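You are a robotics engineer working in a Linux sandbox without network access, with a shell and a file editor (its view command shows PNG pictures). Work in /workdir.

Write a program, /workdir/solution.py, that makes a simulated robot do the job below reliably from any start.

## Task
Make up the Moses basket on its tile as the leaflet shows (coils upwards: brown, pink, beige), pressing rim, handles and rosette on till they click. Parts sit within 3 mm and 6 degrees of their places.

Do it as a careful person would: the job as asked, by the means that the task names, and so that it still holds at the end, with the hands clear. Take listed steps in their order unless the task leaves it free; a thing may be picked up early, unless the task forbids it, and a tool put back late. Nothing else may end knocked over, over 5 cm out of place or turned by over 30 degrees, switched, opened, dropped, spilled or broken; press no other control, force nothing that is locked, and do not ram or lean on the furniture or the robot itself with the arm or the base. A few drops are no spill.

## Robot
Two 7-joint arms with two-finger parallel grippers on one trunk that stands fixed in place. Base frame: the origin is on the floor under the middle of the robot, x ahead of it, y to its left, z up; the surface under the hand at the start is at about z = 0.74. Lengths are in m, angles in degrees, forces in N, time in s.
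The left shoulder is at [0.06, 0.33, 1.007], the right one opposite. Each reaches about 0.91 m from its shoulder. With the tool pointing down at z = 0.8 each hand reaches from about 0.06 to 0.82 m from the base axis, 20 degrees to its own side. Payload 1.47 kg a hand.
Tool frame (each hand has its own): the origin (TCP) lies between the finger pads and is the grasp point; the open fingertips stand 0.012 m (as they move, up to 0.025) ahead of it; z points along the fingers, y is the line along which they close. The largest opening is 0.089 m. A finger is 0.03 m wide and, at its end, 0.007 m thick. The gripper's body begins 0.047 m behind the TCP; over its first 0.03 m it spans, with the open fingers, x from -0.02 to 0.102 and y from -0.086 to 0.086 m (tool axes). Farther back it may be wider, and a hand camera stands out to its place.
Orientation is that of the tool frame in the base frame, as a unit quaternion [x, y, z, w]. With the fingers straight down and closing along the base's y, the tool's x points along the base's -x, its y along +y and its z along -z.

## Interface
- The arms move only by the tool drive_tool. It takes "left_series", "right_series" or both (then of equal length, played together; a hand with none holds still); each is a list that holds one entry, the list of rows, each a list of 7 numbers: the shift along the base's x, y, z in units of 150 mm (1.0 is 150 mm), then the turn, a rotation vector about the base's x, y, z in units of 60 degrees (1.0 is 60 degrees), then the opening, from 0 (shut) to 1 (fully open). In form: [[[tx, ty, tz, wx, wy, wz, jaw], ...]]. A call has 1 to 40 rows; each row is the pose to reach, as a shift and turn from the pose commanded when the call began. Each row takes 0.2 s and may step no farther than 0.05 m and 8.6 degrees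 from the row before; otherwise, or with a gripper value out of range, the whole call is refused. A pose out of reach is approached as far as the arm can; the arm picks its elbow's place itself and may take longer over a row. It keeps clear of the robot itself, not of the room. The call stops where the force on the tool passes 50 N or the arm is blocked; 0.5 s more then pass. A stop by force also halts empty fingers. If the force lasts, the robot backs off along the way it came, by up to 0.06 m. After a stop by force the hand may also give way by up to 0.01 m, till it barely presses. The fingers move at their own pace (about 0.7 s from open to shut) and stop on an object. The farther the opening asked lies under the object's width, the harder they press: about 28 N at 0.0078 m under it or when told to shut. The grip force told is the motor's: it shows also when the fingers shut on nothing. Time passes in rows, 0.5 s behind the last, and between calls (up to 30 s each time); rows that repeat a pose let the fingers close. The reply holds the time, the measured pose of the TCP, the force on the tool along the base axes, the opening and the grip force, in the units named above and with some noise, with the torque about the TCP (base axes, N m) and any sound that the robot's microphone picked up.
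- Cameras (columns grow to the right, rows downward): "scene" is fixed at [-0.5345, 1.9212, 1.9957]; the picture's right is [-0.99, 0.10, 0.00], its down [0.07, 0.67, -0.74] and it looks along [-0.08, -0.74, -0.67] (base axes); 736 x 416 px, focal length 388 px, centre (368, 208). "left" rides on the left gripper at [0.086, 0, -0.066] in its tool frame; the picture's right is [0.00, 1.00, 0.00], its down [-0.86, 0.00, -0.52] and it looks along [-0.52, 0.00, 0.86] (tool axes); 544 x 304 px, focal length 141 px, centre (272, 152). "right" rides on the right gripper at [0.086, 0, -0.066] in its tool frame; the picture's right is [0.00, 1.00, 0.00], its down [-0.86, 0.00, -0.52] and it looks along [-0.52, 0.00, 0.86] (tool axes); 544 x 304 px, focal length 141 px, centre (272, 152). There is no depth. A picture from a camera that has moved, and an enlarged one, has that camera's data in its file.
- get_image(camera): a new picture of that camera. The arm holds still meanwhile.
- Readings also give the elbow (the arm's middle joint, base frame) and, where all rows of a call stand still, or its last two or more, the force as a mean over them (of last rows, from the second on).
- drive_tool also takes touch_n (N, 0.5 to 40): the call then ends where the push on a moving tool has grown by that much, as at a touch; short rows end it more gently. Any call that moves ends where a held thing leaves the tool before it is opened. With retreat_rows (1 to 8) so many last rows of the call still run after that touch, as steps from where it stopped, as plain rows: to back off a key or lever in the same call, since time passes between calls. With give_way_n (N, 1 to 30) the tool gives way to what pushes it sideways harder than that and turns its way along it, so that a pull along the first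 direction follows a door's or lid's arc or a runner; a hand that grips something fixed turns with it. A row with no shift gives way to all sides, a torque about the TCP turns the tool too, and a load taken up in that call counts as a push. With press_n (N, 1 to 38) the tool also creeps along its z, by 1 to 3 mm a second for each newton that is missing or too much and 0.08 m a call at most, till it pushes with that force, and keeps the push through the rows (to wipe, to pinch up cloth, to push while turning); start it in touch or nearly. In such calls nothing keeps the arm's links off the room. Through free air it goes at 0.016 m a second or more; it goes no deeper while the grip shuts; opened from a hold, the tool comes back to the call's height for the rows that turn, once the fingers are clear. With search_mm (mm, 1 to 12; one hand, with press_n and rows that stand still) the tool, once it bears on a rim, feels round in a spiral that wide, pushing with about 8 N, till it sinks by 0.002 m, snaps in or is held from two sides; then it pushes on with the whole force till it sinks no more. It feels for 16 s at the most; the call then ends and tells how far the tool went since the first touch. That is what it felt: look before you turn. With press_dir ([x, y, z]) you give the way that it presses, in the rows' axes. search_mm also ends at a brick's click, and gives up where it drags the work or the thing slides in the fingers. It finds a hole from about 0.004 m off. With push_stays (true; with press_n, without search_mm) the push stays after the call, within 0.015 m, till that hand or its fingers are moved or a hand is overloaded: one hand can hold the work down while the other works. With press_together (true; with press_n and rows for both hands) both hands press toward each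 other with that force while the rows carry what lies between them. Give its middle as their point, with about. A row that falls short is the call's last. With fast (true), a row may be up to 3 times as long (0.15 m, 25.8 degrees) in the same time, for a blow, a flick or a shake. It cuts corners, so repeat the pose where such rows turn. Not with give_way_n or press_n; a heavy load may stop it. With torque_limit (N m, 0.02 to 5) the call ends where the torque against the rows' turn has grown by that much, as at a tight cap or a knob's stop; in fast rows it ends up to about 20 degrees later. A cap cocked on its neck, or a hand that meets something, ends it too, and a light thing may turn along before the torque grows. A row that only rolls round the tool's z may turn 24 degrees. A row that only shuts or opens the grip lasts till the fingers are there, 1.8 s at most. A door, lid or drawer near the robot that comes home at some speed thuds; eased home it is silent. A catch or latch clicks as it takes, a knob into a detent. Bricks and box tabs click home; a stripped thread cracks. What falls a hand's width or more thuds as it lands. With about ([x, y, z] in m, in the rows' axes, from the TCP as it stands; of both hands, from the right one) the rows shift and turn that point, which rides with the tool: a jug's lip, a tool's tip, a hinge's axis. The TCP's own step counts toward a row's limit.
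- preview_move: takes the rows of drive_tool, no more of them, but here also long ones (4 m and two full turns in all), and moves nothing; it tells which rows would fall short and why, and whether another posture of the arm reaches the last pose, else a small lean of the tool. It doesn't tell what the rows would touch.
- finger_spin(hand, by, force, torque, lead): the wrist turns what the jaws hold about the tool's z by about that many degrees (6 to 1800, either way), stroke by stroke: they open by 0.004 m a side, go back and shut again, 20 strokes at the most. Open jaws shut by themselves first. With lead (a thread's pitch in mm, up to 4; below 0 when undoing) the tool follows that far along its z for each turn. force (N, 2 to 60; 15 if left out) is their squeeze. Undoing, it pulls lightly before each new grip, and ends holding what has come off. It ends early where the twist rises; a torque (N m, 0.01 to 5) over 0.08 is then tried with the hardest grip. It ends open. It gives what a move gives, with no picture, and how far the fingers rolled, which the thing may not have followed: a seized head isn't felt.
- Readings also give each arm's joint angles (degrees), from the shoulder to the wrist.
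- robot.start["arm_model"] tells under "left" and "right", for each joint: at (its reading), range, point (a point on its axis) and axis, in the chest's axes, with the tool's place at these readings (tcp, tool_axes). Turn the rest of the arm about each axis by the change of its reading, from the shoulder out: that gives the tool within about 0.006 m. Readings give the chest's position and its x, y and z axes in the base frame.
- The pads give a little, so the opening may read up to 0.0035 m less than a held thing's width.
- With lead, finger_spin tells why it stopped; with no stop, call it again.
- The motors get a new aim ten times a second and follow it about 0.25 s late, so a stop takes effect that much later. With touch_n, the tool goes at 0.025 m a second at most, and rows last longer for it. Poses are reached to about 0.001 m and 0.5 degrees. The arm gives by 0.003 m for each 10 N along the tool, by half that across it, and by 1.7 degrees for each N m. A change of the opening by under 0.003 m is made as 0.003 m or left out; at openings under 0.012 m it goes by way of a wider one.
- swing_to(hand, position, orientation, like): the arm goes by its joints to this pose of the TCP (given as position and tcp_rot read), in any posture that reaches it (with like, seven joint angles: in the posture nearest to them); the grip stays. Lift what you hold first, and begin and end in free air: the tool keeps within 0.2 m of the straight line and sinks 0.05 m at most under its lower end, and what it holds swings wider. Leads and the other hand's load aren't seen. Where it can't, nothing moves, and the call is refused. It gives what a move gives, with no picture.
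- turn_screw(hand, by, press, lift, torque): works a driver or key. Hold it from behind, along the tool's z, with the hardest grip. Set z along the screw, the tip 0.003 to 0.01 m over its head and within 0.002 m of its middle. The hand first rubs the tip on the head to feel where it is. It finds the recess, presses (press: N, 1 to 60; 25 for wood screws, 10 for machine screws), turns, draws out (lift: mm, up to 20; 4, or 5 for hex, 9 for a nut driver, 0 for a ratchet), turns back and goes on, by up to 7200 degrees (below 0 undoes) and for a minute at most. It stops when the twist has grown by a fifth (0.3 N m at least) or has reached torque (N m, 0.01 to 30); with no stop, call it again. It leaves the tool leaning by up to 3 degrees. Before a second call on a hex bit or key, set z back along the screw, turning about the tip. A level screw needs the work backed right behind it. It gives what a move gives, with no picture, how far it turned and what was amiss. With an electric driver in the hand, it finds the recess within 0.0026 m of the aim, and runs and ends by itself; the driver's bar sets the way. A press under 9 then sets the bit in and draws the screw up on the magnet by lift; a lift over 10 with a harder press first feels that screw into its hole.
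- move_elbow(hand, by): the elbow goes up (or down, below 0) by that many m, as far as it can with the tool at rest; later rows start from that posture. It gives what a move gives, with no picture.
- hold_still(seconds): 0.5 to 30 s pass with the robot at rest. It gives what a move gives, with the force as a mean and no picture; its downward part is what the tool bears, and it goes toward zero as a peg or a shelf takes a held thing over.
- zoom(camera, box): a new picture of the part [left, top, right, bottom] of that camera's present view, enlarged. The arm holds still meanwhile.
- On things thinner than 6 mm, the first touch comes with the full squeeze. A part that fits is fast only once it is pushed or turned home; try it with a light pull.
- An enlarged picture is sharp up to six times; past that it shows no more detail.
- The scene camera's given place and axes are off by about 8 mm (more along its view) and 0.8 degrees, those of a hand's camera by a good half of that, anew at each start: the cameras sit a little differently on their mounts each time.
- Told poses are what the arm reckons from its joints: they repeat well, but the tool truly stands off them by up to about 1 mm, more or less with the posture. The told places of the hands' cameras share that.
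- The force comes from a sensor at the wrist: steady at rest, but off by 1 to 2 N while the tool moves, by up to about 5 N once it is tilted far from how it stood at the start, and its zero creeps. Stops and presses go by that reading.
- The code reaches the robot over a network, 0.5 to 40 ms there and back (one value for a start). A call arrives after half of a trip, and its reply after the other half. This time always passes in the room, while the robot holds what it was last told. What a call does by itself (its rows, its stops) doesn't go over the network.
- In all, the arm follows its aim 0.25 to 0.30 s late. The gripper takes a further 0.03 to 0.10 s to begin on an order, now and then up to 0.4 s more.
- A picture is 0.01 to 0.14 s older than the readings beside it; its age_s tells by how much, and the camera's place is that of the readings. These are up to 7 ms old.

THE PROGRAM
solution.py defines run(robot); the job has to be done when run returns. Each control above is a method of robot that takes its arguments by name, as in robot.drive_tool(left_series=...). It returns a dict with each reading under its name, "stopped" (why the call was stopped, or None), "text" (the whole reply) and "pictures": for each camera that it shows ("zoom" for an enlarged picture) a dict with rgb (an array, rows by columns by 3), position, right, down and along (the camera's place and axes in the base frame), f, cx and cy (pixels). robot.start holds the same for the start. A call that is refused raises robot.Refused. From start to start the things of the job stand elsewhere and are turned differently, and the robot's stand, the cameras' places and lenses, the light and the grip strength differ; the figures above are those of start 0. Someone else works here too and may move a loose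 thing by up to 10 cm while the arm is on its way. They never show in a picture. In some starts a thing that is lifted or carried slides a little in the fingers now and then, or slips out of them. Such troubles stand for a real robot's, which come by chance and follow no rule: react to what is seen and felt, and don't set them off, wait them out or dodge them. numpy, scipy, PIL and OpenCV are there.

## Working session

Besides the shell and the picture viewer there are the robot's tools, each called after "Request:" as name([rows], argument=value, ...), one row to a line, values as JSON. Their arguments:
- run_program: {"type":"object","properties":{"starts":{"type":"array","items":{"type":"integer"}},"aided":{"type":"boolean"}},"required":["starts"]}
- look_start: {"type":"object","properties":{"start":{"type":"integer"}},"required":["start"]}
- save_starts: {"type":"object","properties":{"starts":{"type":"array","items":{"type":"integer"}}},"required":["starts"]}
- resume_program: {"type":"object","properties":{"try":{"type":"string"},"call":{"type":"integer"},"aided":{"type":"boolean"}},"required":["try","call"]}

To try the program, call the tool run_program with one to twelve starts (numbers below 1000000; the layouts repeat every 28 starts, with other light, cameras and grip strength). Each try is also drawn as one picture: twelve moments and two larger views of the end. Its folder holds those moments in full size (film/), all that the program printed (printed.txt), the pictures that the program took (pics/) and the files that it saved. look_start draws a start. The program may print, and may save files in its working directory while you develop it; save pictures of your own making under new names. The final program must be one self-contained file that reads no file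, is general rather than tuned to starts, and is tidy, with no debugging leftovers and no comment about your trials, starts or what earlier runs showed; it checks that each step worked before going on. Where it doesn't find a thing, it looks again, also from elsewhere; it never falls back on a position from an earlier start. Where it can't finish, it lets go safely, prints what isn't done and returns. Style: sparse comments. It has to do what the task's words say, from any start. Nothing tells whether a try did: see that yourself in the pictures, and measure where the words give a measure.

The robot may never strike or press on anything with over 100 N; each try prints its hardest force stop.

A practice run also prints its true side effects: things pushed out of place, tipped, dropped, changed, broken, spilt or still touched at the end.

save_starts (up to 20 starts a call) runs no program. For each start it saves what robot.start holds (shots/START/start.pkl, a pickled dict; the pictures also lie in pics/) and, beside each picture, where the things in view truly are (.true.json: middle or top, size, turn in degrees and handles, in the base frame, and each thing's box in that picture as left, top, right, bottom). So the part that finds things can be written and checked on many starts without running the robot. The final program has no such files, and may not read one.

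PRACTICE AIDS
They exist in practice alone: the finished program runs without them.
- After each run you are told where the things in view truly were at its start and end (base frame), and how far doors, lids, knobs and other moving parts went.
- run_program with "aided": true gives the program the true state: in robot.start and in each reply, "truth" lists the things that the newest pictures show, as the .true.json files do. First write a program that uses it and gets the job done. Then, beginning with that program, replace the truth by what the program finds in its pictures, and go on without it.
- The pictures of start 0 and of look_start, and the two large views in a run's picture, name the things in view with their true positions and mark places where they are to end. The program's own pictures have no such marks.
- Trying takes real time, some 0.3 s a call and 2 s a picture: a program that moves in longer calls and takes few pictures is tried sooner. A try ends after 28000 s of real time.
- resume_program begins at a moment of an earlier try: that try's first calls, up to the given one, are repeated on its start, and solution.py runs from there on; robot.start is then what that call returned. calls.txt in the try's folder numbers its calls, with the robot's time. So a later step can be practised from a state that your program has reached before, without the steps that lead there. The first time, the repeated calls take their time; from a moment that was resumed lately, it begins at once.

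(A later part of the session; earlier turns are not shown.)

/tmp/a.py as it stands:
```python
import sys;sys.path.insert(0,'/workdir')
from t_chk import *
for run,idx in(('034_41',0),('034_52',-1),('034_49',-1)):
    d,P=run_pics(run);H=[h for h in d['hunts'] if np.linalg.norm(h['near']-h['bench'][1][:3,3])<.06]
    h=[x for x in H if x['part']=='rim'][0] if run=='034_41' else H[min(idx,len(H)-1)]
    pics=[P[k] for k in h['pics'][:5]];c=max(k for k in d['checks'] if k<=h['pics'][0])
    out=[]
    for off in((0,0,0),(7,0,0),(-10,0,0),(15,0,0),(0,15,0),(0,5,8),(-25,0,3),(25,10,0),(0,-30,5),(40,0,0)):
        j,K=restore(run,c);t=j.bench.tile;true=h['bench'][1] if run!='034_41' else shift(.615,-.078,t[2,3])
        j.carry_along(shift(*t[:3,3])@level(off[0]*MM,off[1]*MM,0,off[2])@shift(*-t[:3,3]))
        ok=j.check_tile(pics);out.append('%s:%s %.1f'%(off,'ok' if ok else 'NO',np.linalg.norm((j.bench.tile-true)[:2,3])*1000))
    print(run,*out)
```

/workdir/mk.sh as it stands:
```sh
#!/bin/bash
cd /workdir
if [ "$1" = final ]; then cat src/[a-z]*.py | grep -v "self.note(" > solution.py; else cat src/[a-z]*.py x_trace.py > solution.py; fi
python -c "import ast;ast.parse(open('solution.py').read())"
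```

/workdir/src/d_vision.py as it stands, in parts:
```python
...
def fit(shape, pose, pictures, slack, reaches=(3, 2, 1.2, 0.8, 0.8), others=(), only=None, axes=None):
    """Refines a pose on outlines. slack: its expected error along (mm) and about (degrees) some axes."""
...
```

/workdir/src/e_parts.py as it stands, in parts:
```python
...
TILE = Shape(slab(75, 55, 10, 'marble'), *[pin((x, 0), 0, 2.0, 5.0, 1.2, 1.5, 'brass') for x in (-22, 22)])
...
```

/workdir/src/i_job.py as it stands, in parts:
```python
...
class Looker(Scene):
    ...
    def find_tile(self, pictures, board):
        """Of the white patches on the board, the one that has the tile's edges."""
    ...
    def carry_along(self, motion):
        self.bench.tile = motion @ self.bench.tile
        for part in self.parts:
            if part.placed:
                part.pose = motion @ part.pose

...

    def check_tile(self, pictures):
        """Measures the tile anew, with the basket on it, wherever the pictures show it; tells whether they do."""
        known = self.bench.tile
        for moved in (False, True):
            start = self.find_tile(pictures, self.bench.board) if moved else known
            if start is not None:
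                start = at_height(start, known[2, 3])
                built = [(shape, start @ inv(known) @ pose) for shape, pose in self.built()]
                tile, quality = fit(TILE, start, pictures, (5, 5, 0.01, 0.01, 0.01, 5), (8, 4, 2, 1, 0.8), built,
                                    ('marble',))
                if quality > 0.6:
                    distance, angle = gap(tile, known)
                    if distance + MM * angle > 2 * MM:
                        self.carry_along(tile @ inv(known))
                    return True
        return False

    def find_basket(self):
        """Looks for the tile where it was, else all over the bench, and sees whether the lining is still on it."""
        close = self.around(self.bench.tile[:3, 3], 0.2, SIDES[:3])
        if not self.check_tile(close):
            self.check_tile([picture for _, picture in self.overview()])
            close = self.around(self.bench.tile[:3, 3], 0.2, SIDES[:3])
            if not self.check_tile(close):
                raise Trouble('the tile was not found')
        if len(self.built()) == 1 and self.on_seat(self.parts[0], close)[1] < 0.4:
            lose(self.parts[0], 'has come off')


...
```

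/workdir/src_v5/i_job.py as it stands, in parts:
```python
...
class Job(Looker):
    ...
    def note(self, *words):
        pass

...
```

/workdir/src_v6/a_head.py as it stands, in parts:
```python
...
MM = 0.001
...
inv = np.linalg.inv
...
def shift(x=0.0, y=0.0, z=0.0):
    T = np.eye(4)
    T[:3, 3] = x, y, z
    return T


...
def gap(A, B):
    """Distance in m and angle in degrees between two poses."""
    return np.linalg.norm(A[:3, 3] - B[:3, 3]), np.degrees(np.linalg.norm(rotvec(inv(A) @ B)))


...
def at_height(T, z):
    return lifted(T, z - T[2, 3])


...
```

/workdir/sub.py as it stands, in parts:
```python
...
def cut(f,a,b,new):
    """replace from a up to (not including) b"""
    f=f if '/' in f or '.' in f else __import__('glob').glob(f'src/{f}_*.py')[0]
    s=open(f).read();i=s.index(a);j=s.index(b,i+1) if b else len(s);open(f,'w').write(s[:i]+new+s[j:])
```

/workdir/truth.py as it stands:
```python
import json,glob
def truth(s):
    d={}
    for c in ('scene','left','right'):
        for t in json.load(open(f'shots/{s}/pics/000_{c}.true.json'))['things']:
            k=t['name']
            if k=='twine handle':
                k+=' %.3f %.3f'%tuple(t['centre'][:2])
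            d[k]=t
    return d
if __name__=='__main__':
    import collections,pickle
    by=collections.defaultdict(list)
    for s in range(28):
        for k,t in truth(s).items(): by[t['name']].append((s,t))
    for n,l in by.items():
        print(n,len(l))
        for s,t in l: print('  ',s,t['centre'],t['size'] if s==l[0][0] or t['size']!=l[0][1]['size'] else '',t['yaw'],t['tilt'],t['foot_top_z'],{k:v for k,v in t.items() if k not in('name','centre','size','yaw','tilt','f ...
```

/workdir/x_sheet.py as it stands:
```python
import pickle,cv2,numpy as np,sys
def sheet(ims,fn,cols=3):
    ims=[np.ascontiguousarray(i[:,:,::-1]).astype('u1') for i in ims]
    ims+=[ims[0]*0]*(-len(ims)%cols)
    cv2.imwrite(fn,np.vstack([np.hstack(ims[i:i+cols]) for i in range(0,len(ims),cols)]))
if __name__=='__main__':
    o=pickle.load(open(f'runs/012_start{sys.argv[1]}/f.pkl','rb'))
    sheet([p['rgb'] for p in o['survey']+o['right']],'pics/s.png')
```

```bash
cd /workdir && sed -n 420,840p src/i_job.py
```

```text
        self.let_go(hand)
        hand.line(lifted(start, 0.05), 0.01)
        raise lose(part, 'did not come up')

    def reach_down(self, hand, part, grip):
        """Brings the open fingers round a part. Near the bench they feel for it, which gives the part's height."""
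        tool = part.pose @ grip.tool
        room, left = self.clearance(tool, grip.wide), self.clearance(tool, grip.width)
        if left > 0.005:
            hand.line(tool, 0.003, touch_n=5)
            error = hand.pose[2, 3] - tool[2, 3]
        else:
            hand.line(lifted(tool, 0.003 - room), 0.003, touch_n=4, settle=0)
            hand.line(lifted(tool, -0.003 - room), 0.6 * MM, touch_n=2)
            error = hand.pose[2, 3] - tool[2, 3] + room
        self.note('reach', round(error / MM, 1), 'left', round(left / MM, 1))
        if error > 0.0025 or np.linalg.norm((hand.pose - tool)[:2, 3]) > 0.004:
            raise Trouble(f'the fingers met something by the {part.name}')
        if left <= 0.005:
            error = max(error, -0.0015)
            part.pose = lifted(part.pose, error)
            hand.line(lifted(tool, error - min(left, 1.2 * MM if part.shape is HANDLE else 0)), 0.002)

    def close(self, hand, part, grip):
        """Shuts the fingers lightly, since the lining and the rim give."""
        firm = 0.004 if part.shape in (HOOD, ROSETTE) else 0.002
        for under in (-0.0015, firm, firm + 0.0035):
            hand.jaws(grip.width - under)
            if hand.squeeze > HOLDING and under > 0:
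                break
        if hand.squeeze < HOLDING or hand.opening > grip.width + 0.005 or hand.opening < MM:
            hand.jaws(grip.wide)
            raise Trouble(f'the fingers did not shut on the {part.name}')
        held = inv(hand.pose) @ part.pose
        held[1, 3] = inv(grip.tool)[1, 3]
        hand.load, hand.grip, hand.first_hold = (part, held), grip, held

    def gauge(self, hand, slack=(0.7, 0.5, 1.0, 0.7, 4, 1.5)):
        """Measures how the held part sits in the fingers, where it may have slid."""
        self.check_hold(hand)
        part, held = hand.load
        shape, others = part.shape, self.bodies()
        if shape in (LINING, RIM) and hand.grip.width > 0.04:
            shape = shape.squashed(min(1.0, hand.opening / hand.grip.width))
        picture = hand.look(part.middle(hand.pose @ held), 2 * shape.radius + 0.025)
        tool, pads = picture.tool, picture.tool @ shift(z=fingertip(hand.opening) - 0.004)
        pose, quality = fit(shape, tool @ held, [picture], slack, others=others, axes=pads)
        wider = 3, 0.5, 4 * min(slack[2], 1), 1.5, 10, 4
        slid, better = fit(shape, pose, [picture], wider, (7, 4, 2.5, 1.5, 1, 0.8), others, axes=pads)
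        if better > max(quality + 0.08, 0.65):
            pose, quality = slid, better
        if shape in (HOOD, HANDLE):
            sideways = 2, 0.5, 0.01, 0.01, 0.01, 3 if shape is HOOD else 1
            beads, good = fit(shape, pose, [picture], sideways, (2, 1.2, 0.8), others, ('bead',), pads)
            pose = beads if good > 0.6 else pose
        if quality > 0.3:
            hand.load = part, inv(tool) @ pose
        return picture

    def let_go(self, hand, spare=0.008):
        part, held = hand.load
        part.pose, hand.load, self.failed = hand.pose @ held, None, []
        hand.jaws(hand.opening + spare)

    def lay_down(self, hand):
        """Lays the held part where it can be taken better."""
        self.use(hand)
        self.gauge(hand)
        (part, held), things = hand.load, self.things()
        pose = self.better_place(hand, part, held, hand.grip, things)
        if pose is None:
            pose = self.better_place(hand, part, held, hand.grip, things, anywhere=True)
        if pose is None:
            return self.put_back(hand)
        tool = pose @ inv(held)
        self.go(hand, lifted(tool, 0.014))
        hand.line(lifted(tool, -0.001), 0.001, touch_n=2)
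        self.check_hold(hand)
        self.let_go(hand)
        part.pose = pose
        hand.line(hand.aim @ shift(z=-0.015), 0.005, settle=0)
        hand.line(lifted(hand.aim, 0.045), 0.02)

    def put_back(self, hand):
        """Sets the held part down on a free spot, turned anew and as nearly the right way up as the wrist allows."""
        (part, held), things = hand.load, self.things()
        self.rounds += 1
        pitch = righting(part, held, hand.opening)[1]
        tools = [down(100 * self.rounds + yaw, pitch - less * np.sign(pitch))
                 for less in (0, 5) for yaw in range(0, 360, 30)]

        def places():
            for xy, T in itertools.product(self.free_spots(part, hand.pose[:2, 3], things)[:100], tools + [hand.aim]):
                T = shift(*xy - part.middle(T @ held)[:2]) @ T
                T = lifted(T, max(self.bench.sunk(part, T @ held), MM - self.clearance(T, hand.opening)))
                if hand.reaches(T, lifted(T, 0.06)) and self.fits(T, hand.opening, hand.opening + 0.008, things):
                    yield T

        tool = next(places(), None)
        if tool is not None:
            self.go(hand, lifted(tool, 0.014))
        hand.line(at_height(hand.aim, self.bench.table), 0.002, touch_n=2)
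        self.let_go(hand)
        hand.line(hand.aim @ shift(z=-0.015), 0.005, settle=0)
        hand.line(lifted(hand.aim, 0.045), 0.02)
        part.lost = True

    # ---- moving a part with shut fingers

    def fingers_down(self, hand, tool, depth=0.0, force=2.0):
        """Brings the shut fingers down to a pose and on by some depth; tells whether they met nothing."""
        self.use(hand)
        hand.asked = 0.0
        self.go(hand, lifted(tool, 0.03))
        return hand.line(hand.creep(lifted(tool, 0.005), 0.006) @ lifted(tool, -depth), MM, touch_n=force)

    def push(self, part):
        """Pushes a part to where it has more room."""
        self.failed, way = [], self.plan_push(part)
        if way:
            hand, tool, motion = way
            self.fingers_down(hand, tool)
            if hand.pose[2, 3] < tool[2, 3] + 2.5 * MM:
                hand.line(motion @ lifted(hand.aim, 0.5 * MM), 0.003, touch_n=6)
                part.pose, self.pushed[part] = motion @ part.pose, motion[:3, 3] / np.linalg.norm(motion[:3, 3])
            hand.line(lifted(hand.aim, 0.05), 0.01)

    def wedged(self, part):
        """Whether a ring or the mattress has stuck on its way down the lining."""
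        off, lowest = self.off_seat(part), apply(part.pose, part.shape.points)[:, 2].min() - self.bench.tile[2, 3]
        return (part in self.parts[1:6] and np.linalg.norm(off[:2, 3]) < 0.005 and gap(off, np.eye(4))[1] < 40
                and off[2, 3] > 0 and lowest < (LINING_TOP - 1.5) * MM)

    def tamp(self, part):
        """Pushes down the high end of a part that has stuck."""
        seat, top, off = self.seat(part), part.shape.high[2], self.off_seat(part)
        places = [(0.02, 0), (0.02, 180)] if part.bedding else [(0.06, 0), (0.06, 180), (0.038, 90), (0.038, -90)]
        rise, out, yaw = max((apply(off @ turn('z', yaw), (out, 0, 0))[2], out, yaw) for out, yaw in places)
        point = apply(seat @ turn('z', yaw), (out, 0, top + rise))
        starts = [fingers_at(point, yaw_of(seat) + yaw + about) for about in (180, 0)]
        way = self.stroke(starts, shift(z=-rise), self.things(part), 0.3 * MM)
        if way:
            self.fingers_down(*way, rise, 6.0 + 6 * self.touched.count(part))
            way[0].line(lifted(way[1], 0.04), 0.01)
            self.inspect(way[0], part)

    def coax(self, part):
        """Draws the quilt or the pillow onto its seat with the fingertips pressed lightly on it."""
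        seat, middle = self.seat(part), part.middle()
        way = part.middle(seat) - middle
        goal = middle + way + MM * way / max(np.linalg.norm(way), 1.5 * MM)
        motion = level(*goal[:2], 0, 1.4 * wrap(yaw_of(seat) - yaw_of(part.pose), 180)) @ shift(*-middle[:2])
        points = apply(part.pose, [(x * MM, y * MM, part.shape.high[2]) for x, y in COAXING])
        starts = [fingers_at(point, yaw_of(seat) + about) for point in points for about in (180, 0)]
        stroke = self.stroke(starts, motion, self.things(part), 0.0)
        if stroke:
            hand, tool = stroke
            if not self.fingers_down(hand, tool, 0.003):
                hand.line(lifted(hand.aim, -MM), settle=0)
                hand.drive(between(hand.aim, motion @ hand.aim, 0.002))
            hand.line(lifted(hand.aim, 0.004), 0.002, settle=0)
            hand.line(lifted(hand.aim, 0.045), 0.01)
            self.inspect(hand, part)

    # ---- passing a handle from hand to hand

    def meeting(self, giver, taker):
        """Where one hand can hold out a handle, and the handle's pose there."""
        part, held = giver.load
        grip, things = fitting_grips(part)[0], self.things()
        for rise, x, y, yaw in itertools.product((0.06, 0.09, 0.13), (0.40, 0.44, 0.36), (0, 0.08, -0.08),
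                                                 (0, 20, -20)):
            give = shift(x, y, self.bench.table + rise) @ down(yaw - 90 * giver.outward, 35)
            for pose in part.alike(give @ held):
                take = pose @ grip.tool
                if (giver.reaches(give) and taker.reaches(take, take @ shift(z=-0.08))
                        and self.fits(give, 0.028, 0.04, things, 0.01, 0.01)
                        and self.fits(take, 0.0, 0.02, things, 0.01, 0.01)):
                    return give, pose
        raise Trouble('there is no room to pass a handle over')

    def hand_over(self, giver):
        """Passes a handle, taken flat by its beads, to the other hand, which takes it by its arch."""
        taker = next(hand for hand in self.hands if hand is not giver)
        part = giver.load[0]
        grip = fitting_grips(part)[0]
        give, pose = self.meeting(giver, taker)
        self.go(giver, give)
        taker.asked = 0.06
        self.go(taker, lifted(pose @ grip.tool @ shift(z=-0.08), 0.1))
        taker.line(pose @ grip.tool @ shift(z=-0.04))
        try:
            giver.rest()
            self.gauge(giver)
            pose = part.nearest(giver.pose @ giver.load[1], pose)
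            picture = taker.look(part.middle(pose), 0.05)
            seen, quality = fit(HANDLE, pose, [picture], (1, 1, 1, 1, 1, 1), only=('brown',))
            part.pose = seen if quality > 0.7 else pose
            taker.asked, tool = grip.wide, part.pose @ grip.tool
            taker.line(tool @ shift(z=-0.022))
            taker.line(tool, 0.002, touch_n=3)
            self.close(taker, part, grip)
        except Trouble:
            taker.line(taker.aim @ shift(z=-0.04))
            self.park(taker)
            raise
        self.let_go(giver, 0.012)
        giver.line(giver.aim @ shift(z=-0.05), 0.02)
        self.park(giver)
        return taker

    # ---- fitting a part

    def fitting_pose(self, hand):
        """The tool's pose with the held part on its seat."""
        part, held = hand.load
        seat = self.seat(part)
        return min((T @ inv(held) for T in part.alike(seat)), key=lambda T: gap(T, seat @ down(180))[1])

    def fit_on(self, hand):
        """Lowers the held part by sight. Where it meets a pin's tip, that tells its height and it tries close by."""
        part = hand.load[0]
        over = part.entry + (0.016 if part.bedding else 0.01 if part.pins else 0.007)
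        self.go(hand, lifted(self.fitting_pose(hand), over + 0.007))
        hand.snapped, stops, slack = False, [], (0.7, 0.5, 1.0, 0.7, 4, 1.5)
        for x, y, yaw in SEARCH:
            hand.line(lifted(self.fitting_pose(hand), over), 0.005)
            picture = self.gauge(hand, slack)
            if not self.follow(hand) and not self.sure:
                self.shaken = True
                raise Trouble('the basket has moved')
            if part.pins:
                self.sight_pins(part.pins, picture, [(part.shape, picture.tool @ hand.load[1])])
            self.check_slide(hand)
            seat = self.seat(part)
            if self.lower(hand, seat @ level(x * MM, y * MM, 0, yaw) @ inv(seat) @ self.fitting_pose(hand)):
                return self.release(hand)
            stops.append(hand.pose[2, 3])
            error = (at_height(hand.pose, max(stops[-3:])) @ hand.load[1] - seat)[2, 3] - part.entry
            if error > -0.5 * MM or len(stops) > 2:
                hand.load, slack = (part, shift(z=error) @ hand.load[1]), (2, 0.5, 0.05, 0.7, 4, 1.5)
            hand.line(lifted(hand.aim, 0.005), 0.002, settle=0)
        raise Trouble(f'the {part.name} does not go on')

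    def sight_pins(self, pins, picture, held=()):
        """Measures some of the rim's pins."""
        rim, slack = self.parts[4], (1.5, 1.5, 0.01, 0.01, 0.01, 1)
        others = [body for body in self.built() if body[0] is not RIM] + list(held)
        seen, quality = fit(pins, rim.pose, [picture], slack, (2, 1.2, 0.8, 0.8), others)
        if quality > 0.7:
            self.carry_along(seen @ inv(rim.pose))

    def check_slide(self, hand):
        """A part that has slid in the fingers is taken anew, unless a touch can tell how far."""
        part, held = hand.load
        distance, angle = gap(held @ hand.grip.tool, np.eye(4))
        slid = part.bedding and gap(held, hand.first_hold)[0] > 1.5 * MM
        if (slid or angle > 15 or distance > 0.009) and self.retaken.count(part) < 2:
            self.retaken.append(part)
            raise Trouble(f'the {part.name} has slid in the fingers')

    def lower(self, hand, target):
        """Lowers the held part till it touches; tells whether it has gone on. A coil is always left to slide."""
        part = hand.load[0]
        start, end = lifted(target, part.entry + 0.002), lifted(target, part.entry - 0.0055 if part.coil else -0.002)
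        if part.bedding:
            end = at_height(target, self.bench.tile[2, 3] + (PIN_TOP + 1.5) * MM + fingertip(hand.opening))
            start = at_height(start, max(start[2, 3], end[2, 3] + MM))
        arrived = hand.line(hand.creep(start) @ end, MM, touch_n=2.0)
        self.check_hold(hand)
        if arrived and not part.bedding:
            self.gauge(hand, (0.5, 0.5, 4, 0.7, 4, 1.5))
        if arrived and part.coil and tilt_of(hand.pose @ hand.load[1]) < 1.5:
            hand.line(lifted(hand.aim, target[2, 3] - end[2, 3]), MM, touch_n=2.0)
        short = (hand.pose @ hand.load[1])[2, 3] - self.seat(part)[2, 3]
        self.note('short', round(short / MM, 1), 'of', round(part.entry / MM, 1), 'off', (inv(self.seat(part)) @ hand.pose @ hand.load[1])[:2, 3] / MM)
        if part.bedding:
            return arrived or short < part.entry - 4 * MM
        return part.coil or short < part.entry - (1.0 if part.shape is RIM else 2.5) * MM

    def release(self, hand):
        part = hand.load[0]
        if part.shape is HANDLE:
            hand.press()
        self.let_go(hand)
        part.clicked, self.sure = hand.snapped, False
        part.pose = self.seat(part)
        hand.line(lifted(hand.aim, 0.045), 0.008)
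        self.inspect(hand, part)

    def press_home(self, part):
        """Presses on a part till it clicks: on the rim's four middle pins, on the rosette, or holding a handle."""
        grip = {RIM: Grip(0, 13.2, 45), ROSETTE: Grip(0, 11.5, 0), HANDLE: fitting_grips(part)[0]}[part.shape]
        hand = min(self.fitters(part), key=lambda h: gap(h.aim, part.pose)[0])
        if gap(hand.aim, part.pose)[0] > 0.1:
            self.use(hand)
            self.go(hand, lifted(self.seat(part) @ grip.tool, 0.05))
            self.inspect(hand, part)
        hand.asked, hand.snapped = grip.wide if part.shape is HANDLE else grip.width, False
        hand.line(lifted(part.pose @ grip.tool, 0.025))
        if part.shape is RIM:
            self.sight_pins(MIDDLE_PINS, hand.look(part.middle(), 0.08))
        tool = part.pose @ grip.tool
        if part.shape is HANDLE:
            hand.line(hand.creep(lifted(tool, 0.02), 0.004) @ tool, 0.002, touch_n=3)
            hand.jaws(0.0)
            hand.press()
            hand.jaws(grip.wide)
        elif not hand.line(hand.creep(lifted(tool, 0.005), 0.004) @ lifted(tool, -0.003), 0.0007, touch_n=3):
            hand.press()
        part.clicked = hand.snapped
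        hand.line(lifted(hand.aim, 0.04), 0.008)
        self.inspect(hand, part)

    def inspect(self, hand, part):
        """Checks that a part lies on its seat."""
        hand.jaws(WIDEST)
        part.placed = False
        if len(self.built()) >= 5:
            self.follow(hand)
        seat, span = self.seat(part), 2 * part.shape.radius + 0.025
        pictures = [hand.look(part.middle(seat), span)]
        if part.bedding:
            pictures += self.around(part.middle(seat), span, ABOVE, hand)
            pose, quality = self.in_basket(part, pictures)
        else:
            pose, quality = self.on_seat(part, pictures)
        free, better = fit(part.shape, pose, pictures, (3, 3, 5, 8, 8, 4), (5, 3, 2, 1.2, 0.8), self.bodies(part))
        self.note('seated', part.name, self.off_seat(part, pose)[:3, 3] / MM, np.degrees(rotvec(self.off_seat(part, pose))), quality, better)
        enough = 0.35 if part.bedding else 0.5 if part.shape in (HOOD, HANDLE, ROSETTE) else 0.6
        good = quality > enough and self.seated(part, pose) and (better < quality + 0.2 or self.seated(part, free))
        part.pose, part.placed = pose if good and part.bedding else seat, True
        if not (good or part.clicked):
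            raise lose(part, 'is not on its seat')

    def astray(self, part, share=0.5):
        """Whether the quilt or the pillow lies off its seat by over some share of what the leaflet allows."""
        if part not in self.parts[6:8] or not part.placed:
            return False
        distance, angle = gap(self.off_seat(part), np.eye(4))
        return distance > share * 3 * MM or angle > share * 6

    def audit(self):
        """Looks whether all that stands on the rim is still there."""
        pictures = self.around(self.parts[4].middle(), 0.13, CLOSE_SIDES[:3])
        for part in self.parts[8:]:
            pose, quality = self.on_seat(part, pictures)
            self.note('audit', part.name, self.off_seat(part, pose)[:3, 3] / MM, quality)
            if quality < 0.4 or not self.seated(part, pose):
                lose(part, 'has come off')

    def empty_hands(self):
        for hand in self.hands:
            if hand.load:
                self.lay_down(hand)

    def step(self):
        """Does the next thing that the leaflet's first unfinished part needs."""
        self.empty_hands()
        if self.shaken:
            self.find_basket()
            self.shaken, self.sure = False, True
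        part = self.unfinished()[0]
        if part.lost:
            self.find(part)
        if self.astray(part) and self.touched.count(part) < 3:
            self.touched.append(part)
            self.coax(part)
        elif part.placed:
            if part.click and not part.clicked:
                self.press_home(part)
        elif self.wedged(part) and self.touched.count(part) < 4:
            self.touched.append(part)
            self.tamp(part)
        else:
            hand, ready = self.take(part)
            if ready:
                self.fit_on(self.hand_over(hand) if hand.grip is PASSING_GRIP else hand)

    def unfinished(self):
        return [part for part in self.parts if not part.placed or part.click and not part.clicked
                or self.astray(part) and self.touched.count(part) < 3]

    def work(self):
        tries, why = {part: 0 for part in self.parts}, 'it would not go'
        while self.unfinished():
            part = self.unfinished()[0]
            tries[part] += 1
            if tries[part] > 24:
                raise Trouble(why)
            try:
                self.step()
                if not self.unfinished():
                    self.audit()
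            except Trouble as trouble:
                why = trouble
                self.note('TROUBLE', trouble)


def run(robot):
    job = Job(robot)
    try:
        job.begin()
        job.work()
        for part in job.parts:
            if job.astray(part, 1.0):
                print(f'Not done: the {part.name} lies off its place')
    except Exception as trouble:
        print('Not done:', ', '.join(part.name for part in job.unfinished()), '-', trouble)
    for step in [job.empty_hands] + [lambda hand=hand: job.park(hand) for hand in job.hands]:
        try:
            step()
        except Trouble as trouble:
            print('While clearing away,', trouble)
```

```bash
cd /workdir && cat src/d_vision.py && cat t_chk.py x_run.py
```

```text
# ---------------------------------------------------------------- pictures and outlines

class Picture:
    """A hand camera's picture with the camera's corrected place."""

    def __init__(self, data, fix, bias, opening, cast):
        self.rgb = np.asarray(data['rgb']).astype(np.float32)
        self.f, self.centre = data['f'], np.array([data['cx'], data['cy']]) - 0.5
        self.told = shift(*(data['position'] + bias))
        axes = np.array([data['right'], data['down'], data['along']]).T
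        self.told[:3, :3] = Rotation.from_matrix(axes).as_matrix()
        self.tool = self.told @ inv(MOUNT)
        self.camera = self.told @ fix
        self.opening = opening
        self.size = np.array(self.rgb.shape[1::-1])
        self.cast, self.tints = colour_cast(self.rgb, cast), {}

    def pixels(self, local):
        return self.centre + self.f * local[..., :2] / np.maximum(local[..., 2:], 0.01)

    def project(self, points):
        return self.pixels(apply(inv(self.camera), points))

    def inside(self, uv, margin=0.0):
        return ((uv >= margin) & (uv <= self.size - 1 - margin)).all(-1)

    def ground(self, z):
        """The corners of the box on a level plane that the picture covers."""
        uv = box_corners((0, 0, 1), (*self.size, 1))[:, :2]
        rays = np.c_[(uv - self.centre) / self.f, np.ones(len(uv))] @ self.camera[:3, :3].T
        ways = rays[:, :2] / np.maximum(-rays[:, 2:], 0.1) * (self.camera[2, 3] - z)
        xy = self.camera[:2, 3] + np.clip(ways, -0.4, 0.4)
        return xy.min(0), xy.max(0)

    def sample(self, uv, image=None):
        return cv2.remap(self.rgb if image is None else image, uv.astype(np.float32), None,
                         cv2.INTER_LINEAR, borderMode=cv2.BORDER_REPLICATE)

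    def finger_mask(self):
        mask = np.zeros(self.rgb.shape[:2], np.uint8)
        if self.opening is not None:
            for low, high in gripper_boxes(self.opening, self.opening, 1.2 * MM):
                uv = self.project(apply(self.tool, box_corners(low, high)))
                cv2.fillConvexPoly(mask, cv2.convexHull(np.round(uv).astype(np.int32)), 1)
        return mask


def tone(rgb, weight=0.35):
    """Log brightness (weighted) and the two log colour ratios."""
    r, g, b = np.moveaxis(np.log(rgb + 8.0), -1, 0)
    return np.stack([weight * (r + g + b) / 3, r - g, b - g], -1)


def rough_cast(rgb):
    """About how the light and the camera tint a wide picture, judged by the pale table where that is not burnt out."""
    shades = tone(np.float32(rgb), 1.0)[np.max(rgb, -1) < 250]
    light = shades[shades[:, 0] >= np.percentile(shades[:, 0], 85)]
    return np.median(light, 0) * (0, 1, 1) - (0, 0.06, -0.1)


def colour_cast(rgb, rough):
    """The tint of a picture, judged by the green board if enough of that shows."""
    shades = tone(cv2.blur(rgb, (5, 5))[::4, ::4], 0.0).reshape(-1, 3) - rough
    green = shades[(shades[:, 1] < 0) & (shades.sum(1) < -0.23)]
    return rough + np.median(green, 0) - (0, -0.19, -0.17) if len(green) > 0.08 * len(shades) else rough


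def paint(size, polygons, depths, values):
    image = np.full(size[::-1], -1, np.int32)
    polygons = np.round(np.clip(polygons, -4000, 4000) * 8).astype(np.int32)
    for i in np.argsort(-depths):
        cv2.fillConvexPoly(image, polygons[i], int(values[i]), shift=3)
    return image


def outline(shape, pose, picture, others=(), spacing=1.0 * MM):
    """Points on a shape's visible outline: edge indices, shares along them and outward normals."""
    to_camera = inv(picture.camera)
    local = apply(to_camera @ pose, shape.points)
    uv = picture.pixels(local)
    e = shape.edges
    along = uv[e[:, 1]] - uv[e[:, 0]]
    length = np.linalg.norm(along, axis=1)
    normal = np.c_[along[:, 1], -along[:, 0]] / np.maximum(length, 1e-9)[:, None]
    middle = (uv[e[:, 0]] + uv[e[:, 1]]) / 2
    one, two = (np.sum(((uv[e[:, k]] + uv[e[:, k + 1]]) / 2 - middle) * normal, 1) for k in (2, 4))
    folds = np.flatnonzero((one * two > 0) & (length > 1e-3))
    scale = picture.f / local[:, 2].mean()
    ends = np.cumsum(length[folds])
    steps = np.arange(0.5, ends[-1] / (spacing * scale)) * spacing * scale
    k = np.searchsorted(ends, steps)
    edge, share = folds[k], ((ends[k] - steps) / length[folds[k]])[:, None]
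    normal = -normal[edge] * np.sign(one[edge])[:, None]
    point = local[e[edge, 0]] * (1 - share) + local[e[edge, 1]] * share
    where = picture.pixels(point)

    faces = np.vstack([local[shape.quads]] + [apply(to_camera @ T, s.points)[s.quads] for s, T in others])
    ids = paint(picture.size, picture.pixels(faces), faces[:, :, 2].mean(1), np.arange(len(faces)))
    outside = np.clip(np.round(where + 2.0 * normal).astype(int), 0, picture.size - 1)
    face = ids[outside[:, 1], outside[:, 0]]
    plane = np.cross(faces[face, 2] - faces[face, 0], faces[face, 3] - faces[face, 1])
    ray = np.c_[(outside - picture.centre) / picture.f, np.ones(len(face))]
    depth = np.sum(plane * faces[face].mean(1), 1) / (np.sum(plane * ray, 1) + 1e-15)
    depth = np.clip(depth, faces[face, :, 2].min(1), faces[face, :, 2].max(1))
    own = face < len(shape.quads)
    alike = own & (shape.colours[shape.quads[face * own, 0]] == shape.colours[e[edge, 0]])
    keep = (face < 0) | ((depth > point[:, 2] + 0.5 * MM) & ~alike)
    keep &= picture.inside(where, 4) & (picture.finger_mask()[outside[:, 1], outside[:, 0]] == 0)
    return edge[keep], share[keep], normal[keep]


def find_edges(picture, where, normal, colours, reach, scale):
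    """Searches along the normals for where each colour ends; gives offsets in px and strengths."""
    width = int(np.clip(round(0.8 * MM * scale), 2, 5))
    n = int(np.ceil(reach * scale)) + width + 1
    s = np.arange(-n, n + 1, dtype=float)
    tangent = normal[:, ::-1] * [1, -1]
    lines = where[:, None] + s[None, :, None] * normal[:, None]
    rgb = np.mean([picture.sample(lines + t * 0.3 * MM * scale * tangent[:, None])
                   for t in (-2, -1, 0, 1, 2)], 0)
    total = np.cumsum(np.pad(rgb, ((0, 0), (1, 0), (0, 0))), 1)
    means = (total[:, width:] - total[:, :-width]) / width
    inner, outer = means[:, :-width - 1], means[:, width + 1:]
    s = s[width:-width]
    score = np.zeros(inner.shape[:2])
    for colour in set(colours):
        mine = colours == colour
        weight = 0.6 if colour in ('wood', 'bead', 'white') else 0.3
        depth = {'marble': 1.0, 'green': 1.0, 'bead': 2.5 * MM, 'blue': 2.5 * MM}.get(colour, 0.0) * scale
        own = np.median(tone(inner[mine, max(len(s) // 2 - 1 - int(depth), 0)], weight), 0)
        apart = [np.linalg.norm(tone(side[mine], weight) - own, axis=-1) for side in (outer, inner)]
        score[mine] = np.minimum(apart[0], 0.6) - np.minimum(apart[1], 0.6)
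    best = np.argmax(score * np.exp(-0.5 * (s / (reach * scale)) ** 2), 1)
    rows = np.arange(len(best))
    contrast = inner[rows, best] - outer[rows, best]
    slope = -np.gradient(np.einsum('nsc,nc->ns', rgb, contrast), axis=1)[:, width:-width]
    slope = np.maximum(slope, 0) ** 2 + 1e-6
    offset = s[best]
    for _ in range(3):
        w = slope * np.exp(-0.5 * ((s - offset[:, None]) / (0.6 * width)) ** 2)
        offset = (w * s).sum(1) / w.sum(1)
    return offset, score[rows, best]


def match(shape, pose, picture, reach, others=(), only=None):
    """Outline points of a shape and where the picture shows them."""
    edge, share, normal = outline(shape, pose, picture, others, min(1.0 * MM, shape.radius / 30))
    colours = shape.colours[shape.edges[edge, 0]]
    if only is not None:
        edge, share, normal, colours = (a[np.isin(colours, only)] for a in (edge, share, normal, colours))
    if len(edge) < 8:
        return None
    ends = shape.edges[edge, :2]
    points = shape.points[ends[:, 0]] * (1 - share) + shape.points[ends[:, 1]] * share
    where = picture.project(apply(pose, points))
    scale = picture.f / apply(inv(picture.camera) @ pose, shape.middle)[2]
    offset, strength = find_edges(picture, where, normal, colours, reach, scale)
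    return dict(picture=picture, points=points, normal=normal, scale=scale, ends=ends, share=share,
                seen=where + offset[:, None] * normal, weight=np.clip((strength - 0.03) / 0.15, 0, 1))


def misfit(m, pixels):
    """Distances in mm between matched outline points and their edges."""
    return np.sum((pixels - m['seen']) * m['normal'], 1) / m['scale'] / MM


def adjust(v, place, matches, reach, noise):
    """Robust steps on the unknowns v, each expected within about 1 of 0; place(v) is the shape's pose.

    Blur may swell or shrink the whole outline a little. Gives v and the share of the outline that lies on an edge.
    """
    if not matches:
        return v, 0.0

    def errors(v):
        T = place(v[1:])
        return 0.1 * v[0] + np.concatenate([misfit(m, m['picture'].project(apply(T, m['points']))) for m in matches])

    v, weight = np.r_[0.0, v], np.concatenate([m['weight'] for m in matches])
    for _ in range(4):
        r = errors(v)
        J = np.stack([(errors(v + d) - r) / 1e-3 for d in 1e-3 * np.eye(len(v))], 1)
        w = weight / (1 + (r / (0.35 * reach)) ** 2) ** 2 / (noise * reach) ** 2
        v = v - np.linalg.solve(J.T @ (J * w[:, None]) + np.eye(len(v)), J.T @ (w * r) + v)
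    return v[1:], float(np.mean((np.abs(errors(v)) < max(0.5, 0.6 * reach)) & (weight > 0.2)))


def fit(shape, pose, pictures, slack, reaches=(3, 2, 1.2, 0.8, 0.8), others=(), only=None, axes=None):
    """Refines a pose on outlines. slack: its expected error along (mm) and about (degrees) some axes."""
    slack = np.r_[np.array(slack[:3]) * MM, np.radians(slack[3:])]
    axes = shift(*apply(pose, shape.middle)) if axes is None else axes

    def place(v):
        return axes @ twist(v * slack) @ inv(axes) @ pose

    v, quality = np.zeros(6), 0.0
    for reach in reaches:
        matches = [match(shape, place(v), p, reach * MM, others, only) for p in pictures]
        v, quality = adjust(v, place, [m for m in matches if m], reach, 0.6)
    return place(v), quality


from x_run import *
class R: pass
def restore(run,call=None):
    d=pickle.load(open('runs/%s/dbg.pkl'%run.replace('_','_start'),'rb'));st=pickle.loads(d['checks'][call or max(d['checks'])])
    r=R();r.start=dict(st['start'],pictures={s:dict(rgb=np.zeros((304,544,3)),f=140.6,cx=272,cy=152) for s in('left','right')})
    j=Job(r);j.bench=Bench(*st['bench'])
    for p,x in zip(j.parts,st['parts']):p.__dict__.update(x)
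    by={p.name:p for p in j.parts}
    for h,x in zip(j.hands,st['hands']):
        h.__dict__.update(x);h.load=None
    return j,by
def what(j,p,n=4):
    o=[]
    for k in range(n):
        t=time.time();w=j.plan(p)
        if w:o.append('%s pitch %d width %.0f ready %s right %.0f (%.0fs)'%(w[0].side,w[2].pitch,w[2].width*1000,w[3],righting(p,inv(w[2].tool),w[2].width)[0],time.time()-t));break
        t=time.time();w=j.plan_push(p);o.append('push %s (%.0fs)'%(w and (w[2][:2,3]*1000).round(),time.time()-t))
        if not w:break
        p.pose=w[2]@p.pose;p.pose=lifted(p.pose,j.bench.sunk(p,p.pose))
    return o
def why(j,p):
    from collections import Counter
    things=j.things(p);own=apply(p.pose,p.shape.cloud[::3]);c=Counter()
    for g in loose_grips(p):
        tool=p.pose@g.tool;boxes=gripper_boxes(g.width,g.wide,.4*MM,True);co=corners_of(tool,boxes)
        w=[n for n,bad in (('floor',not (co[:,2]>j.bench.height(co,1.5*MM)).all()),('leaflet',j.bench.before_leaflet(co).min()<=6*MM),('edges',touches(tool,boxes,j.bench.edges(1.5*MM))),('things',touches(tool,gripper_boxes(g.width,g.wide,1.5*MM,True),things)),('reach',not any(h.reaches(tool) and j.view_above(h,tool) is not None for h in j.hands)),('own',touches(tool,gripper_boxes(g.wide,g.wide,.7*MM),own))) if bad]
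        c[(round(g.width*1000),*w)]+=1
    return sorted(c.items())
from x_lib import *
import json
def run_pics(run):
    """pictures of a run with the camera data that the program used"""
    d=glob.glob('runs/'+(run.replace('_','_start') if '_' in run else run+'*'))[0];dbg=pickle.load(open(d+'/dbg.pkl','rb'))
    fs=sorted(glob.glob(d+'/pics/*zoom.png'),key=lambda f:int(f.split('/')[-1].split('_')[0]));ks=sorted(dbg['pics'])
    out={}
    for f,k in zip(fs[-len(ks):],ks):
        out[k]=load_pic(dict(dbg['pics'][k],rgb=cv2.imread(f)[:,:,::-1]))
    return dbg,out
def overlay(items,p,scale=1.5):
    im=cv2.resize(p.rgb[:,:,::-1].astype('u1'),None,fx=scale,fy=scale,interpolation=cv2.INTER_CUBIC)
    for i,(sh,T) in enumerate(items):
        m=match(sh,T,p,1*MM,items[:i]+items[i+1:])
        if m:
            for u in p.project(apply(T,m['points'])):cv2.circle(im,tuple(np.round((u+.5)*scale-.5).astype(int).tolist()),0,(0,255,255),-1)
    return im
def grid(ims,cols=2,fn='pics/t.png'):
    ims=list(ims);ims+=[ims[0]*0]*(-len(ims)%cols)
    cv2.imwrite(fn,np.vstack([np.hstack(ims[i:i+cols]) for i in range(0,len(ims),cols)]))
```

```bash
cd /workdir && cat sub.py && grep -n "^TILE\|^BOARD" src/*.py && python - <<'E'
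from sub import *
cut('i','    def check_tile(self, pictures):','    def find_basket(self):','''    def check_tile(self, pictures):
        """Measures the tile anew, with the basket on it, wherever the pictures show it; tells whether they do."""
        known, near = self.bench.tile, (8, 4, 2, 1, 0.8)

        def starts():
            yield known, near
            for x, y in ((0, 0), (1, 1), (1, -1), (-1, 1), (-1, -1)):
                yield shift(0.018 * x, 0.018 * y) @ known, (30, 22, 15) + near
            patch = self.find_tile(pictures, self.bench.board)
            if patch is not None:
                yield at_height(patch, known[2, 3]), near

        best, tile = 0.6, None
        for start, reaches in starts():
            built = [(shape, start @ inv(known) @ pose) for shape, pose in self.built()]
            seen, quality = fit(TILE, start, pictures, (20, 20, 0.01, 0.01, 0.01, 8), reaches, built, ('marble',))
            self.note('tile', (seen - known)[:2, 3] / MM, quality)
            if quality > best + (0 if tile is None else 0.05):
                best, tile = quality, seen
            if best > 0.75:
                break
        if tile is not None and gap(tile, known)[0] + MM * gap(tile, known)[1] > 2 * MM:
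            self.carry_along(tile @ inv(known))
        return tile is not None

''')
E
./mk.sh; time python /tmp/a.py 2>&1 | grep -v "fit[0-9]" | tail -30
```

```text
def sub(f,a,b,n=1):
    f=f if '/' in f or '.' in f else __import__('glob').glob(f'src/{f}_*.py')[0]
    s=open(f).read();assert s.count(a)>=1,(f,a);open(f,'w').write(s.replace(a,b) if n==0 else s.replace(a,b,n))
def cut(f,a,b,new):
    """replace from a up to (not including) b"""
    f=f if '/' in f or '.' in f else __import__('glob').glob(f'src/{f}_*.py')[0]
    s=open(f).read();i=s.index(a);j=s.index(b,i+1) if b else len(s);open(f,'w').write(s[:i]+new+s[j:])
src/e_parts.py:38:TILE = Shape(slab(75, 55, 10, 'marble'), *[pin((x, 0), 0, 2.0, 5.0, 1.2, 1.5, 'brass') for x in (-22, 22)])
src/e_parts.py:39:BOARD = Shape(slab(390, 160, 9, 'green'), *[pin((x, -110), 0) for x in (-300, -280, 280, 300)])
src/i_job.py:7:TILE_SIDES = [(270, 0, 0.17, 0), (270, -10, 0.15, -20), (180, -25, 0.16, -6),
Traceback (most recent call last):
  File "/tmp/a.py", line 11, in <module>
    ok=j.check_tile(pics);out.append('%s:%s %.1f'%(off,'ok' if ok else 'NO',np.linalg.norm((j.bench.tile-true)[:2,3])*1000))
  File "<string>", line 1727, in check_tile
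AttributeError: 'Job' object has no attribute 'note'. Did you mean: 'route'?
real	0m5.357s
user	0m3.544s
sys	0m0.758s
```

```bash
cd /workdir && cat x_lib.py && sed -i 's/^from t_chk import \*/from t_chk import *\nLOG=[]\nJob.note=lambda s,*a:LOG.append(a)/' /tmp/a.py && sed -i "s/ok=j.check_tile(pics);out.append('%s:%s %.1f'%(off,'ok' if ok else 'NO',np.linalg.norm((j.bench.tile-true)\[:2,3\])\*1000))/LOG.clear();ok=j.check_tile(pics);out.append('\\\\n  %s:%s %.1f %s'%(off,'ok' if ok else 'NO',np.linalg.norm((j.bench.tile-true)[:2,3])*1000,[round(a[2],2) for a in LOG]))/" /tmp/a.py && time python /tmp/a.py 2>&1 | grep -v "fit[0-9]" | tail -40
```

```text
import glob,pickle,sys,time
exec(''.join(open(f).read() for f in sorted(glob.glob('/workdir/src/[a-i]*.py'))))
np.set_printoptions(precision=2,suppress=True,linewidth=170)
from truth import truth
from x_sheet import sheet
def load_pic(d):
    p=Picture.__new__(Picture);p.__dict__.update(d);p.rgb=p.rgb.astype(np.float32);return p
def load_pic(d,cast=np.zeros(3)):
    p=Picture.__new__(Picture);p.__dict__.update(d);p.rgb=p.rgb.astype(np.float32)
    p.tints={}
    if 'cast' not in d:p.cast=colour_cast(p.rgb,cast)
    return p
N={'lining':'hessian lining','brown coil':'brown twine coil','pink coil':'pink twine coil','beige coil':'beige twine coil','rim':'pinned rim','mattress':'oval mattress','quilt':'gingham quilt','pillow':'tiny pillow','hood':'gingham hood','first handle':'twine handle','second handle':'twine handle','rosette':'ribbon rosette'}
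034_41 
  (0, 0, 0):ok 0.8 [0.27, 0.83] 
  (7, 0, 0):ok 0.8 [0.84] 
  (-10, 0, 0):ok 0.8 [0.31, 0.31, 0.83] 
  (15, 0, 0):ok 1.1 [0.83] 
  (0, 15, 0):ok 0.8 [0.04, 0.84] 
  (0, 5, 8):ok 0.8 [0.25, 0.84] 
  (-25, 0, 3):NO 40.9 [0.32, 0.32, 0.29, 0.3, 0.09, 0.17] 
  (25, 10, 0):ok 0.8 [0.87] 
  (0, -30, 5):ok 0.8 [0.04, 0.41, 0.81] 
  (40, 0, 0):ok 0.8 [0.23, 0.24, 0.24, 0.22, 0.87]
034_52 
  (0, 0, 0):ok 0.0 [0.88] 
  (7, 0, 0):ok 1.1 [0.84] 
  (-10, 0, 0):ok 1.1 [0.86] 
  (15, 0, 0):ok 1.1 [0.23, 0.82] 
  (0, 15, 0):ok 1.0 [0.51, 0.86] 
  (0, 5, 8):ok 1.1 [0.87] 
  (-25, 0, 3):ok 1.1 [0.34, 0.81] 
  (25, 10, 0):ok 1.1 [0.06, 0.17, 0.06, 0.18, 0.53, 0.83] 
  (0, -30, 5):ok 1.1 [0.52, 0.52, 0.79] 
  (40, 0, 0):ok 1.1 [0.17, 0.19, 0.03, 0.06, 0.16, 0.13, 0.87]
034_49 
  (0, 0, 0):ok 0.0 [0.95] 
  (7, 0, 0):ok 0.2 [0.94] 
  (-10, 0, 0):ok 0.2 [0.25, 0.89] 
  (15, 0, 0):ok 0.3 [0.26, 0.92] 
  (0, 15, 0):ok 0.2 [0.55, 0.91] 
  (0, 5, 8):ok 0.2 [0.94] 
  (-25, 0, 3):ok 0.2 [0.23, 0.33, 0.85] 
  (25, 10, 0):ok 0.2 [0.22, 0.22, 0.09, 0.29, 0.47, 0.95] 
  (0, -30, 5):ok 0.3 [0.46, 0.46, 0.9] 
  (40, 0, 0):ok 0.2 [0.24, 0.27, 0.19, 0.27, 0.86]
real	0m48.648s
user	0m45.385s
sys	0m2.040s
```

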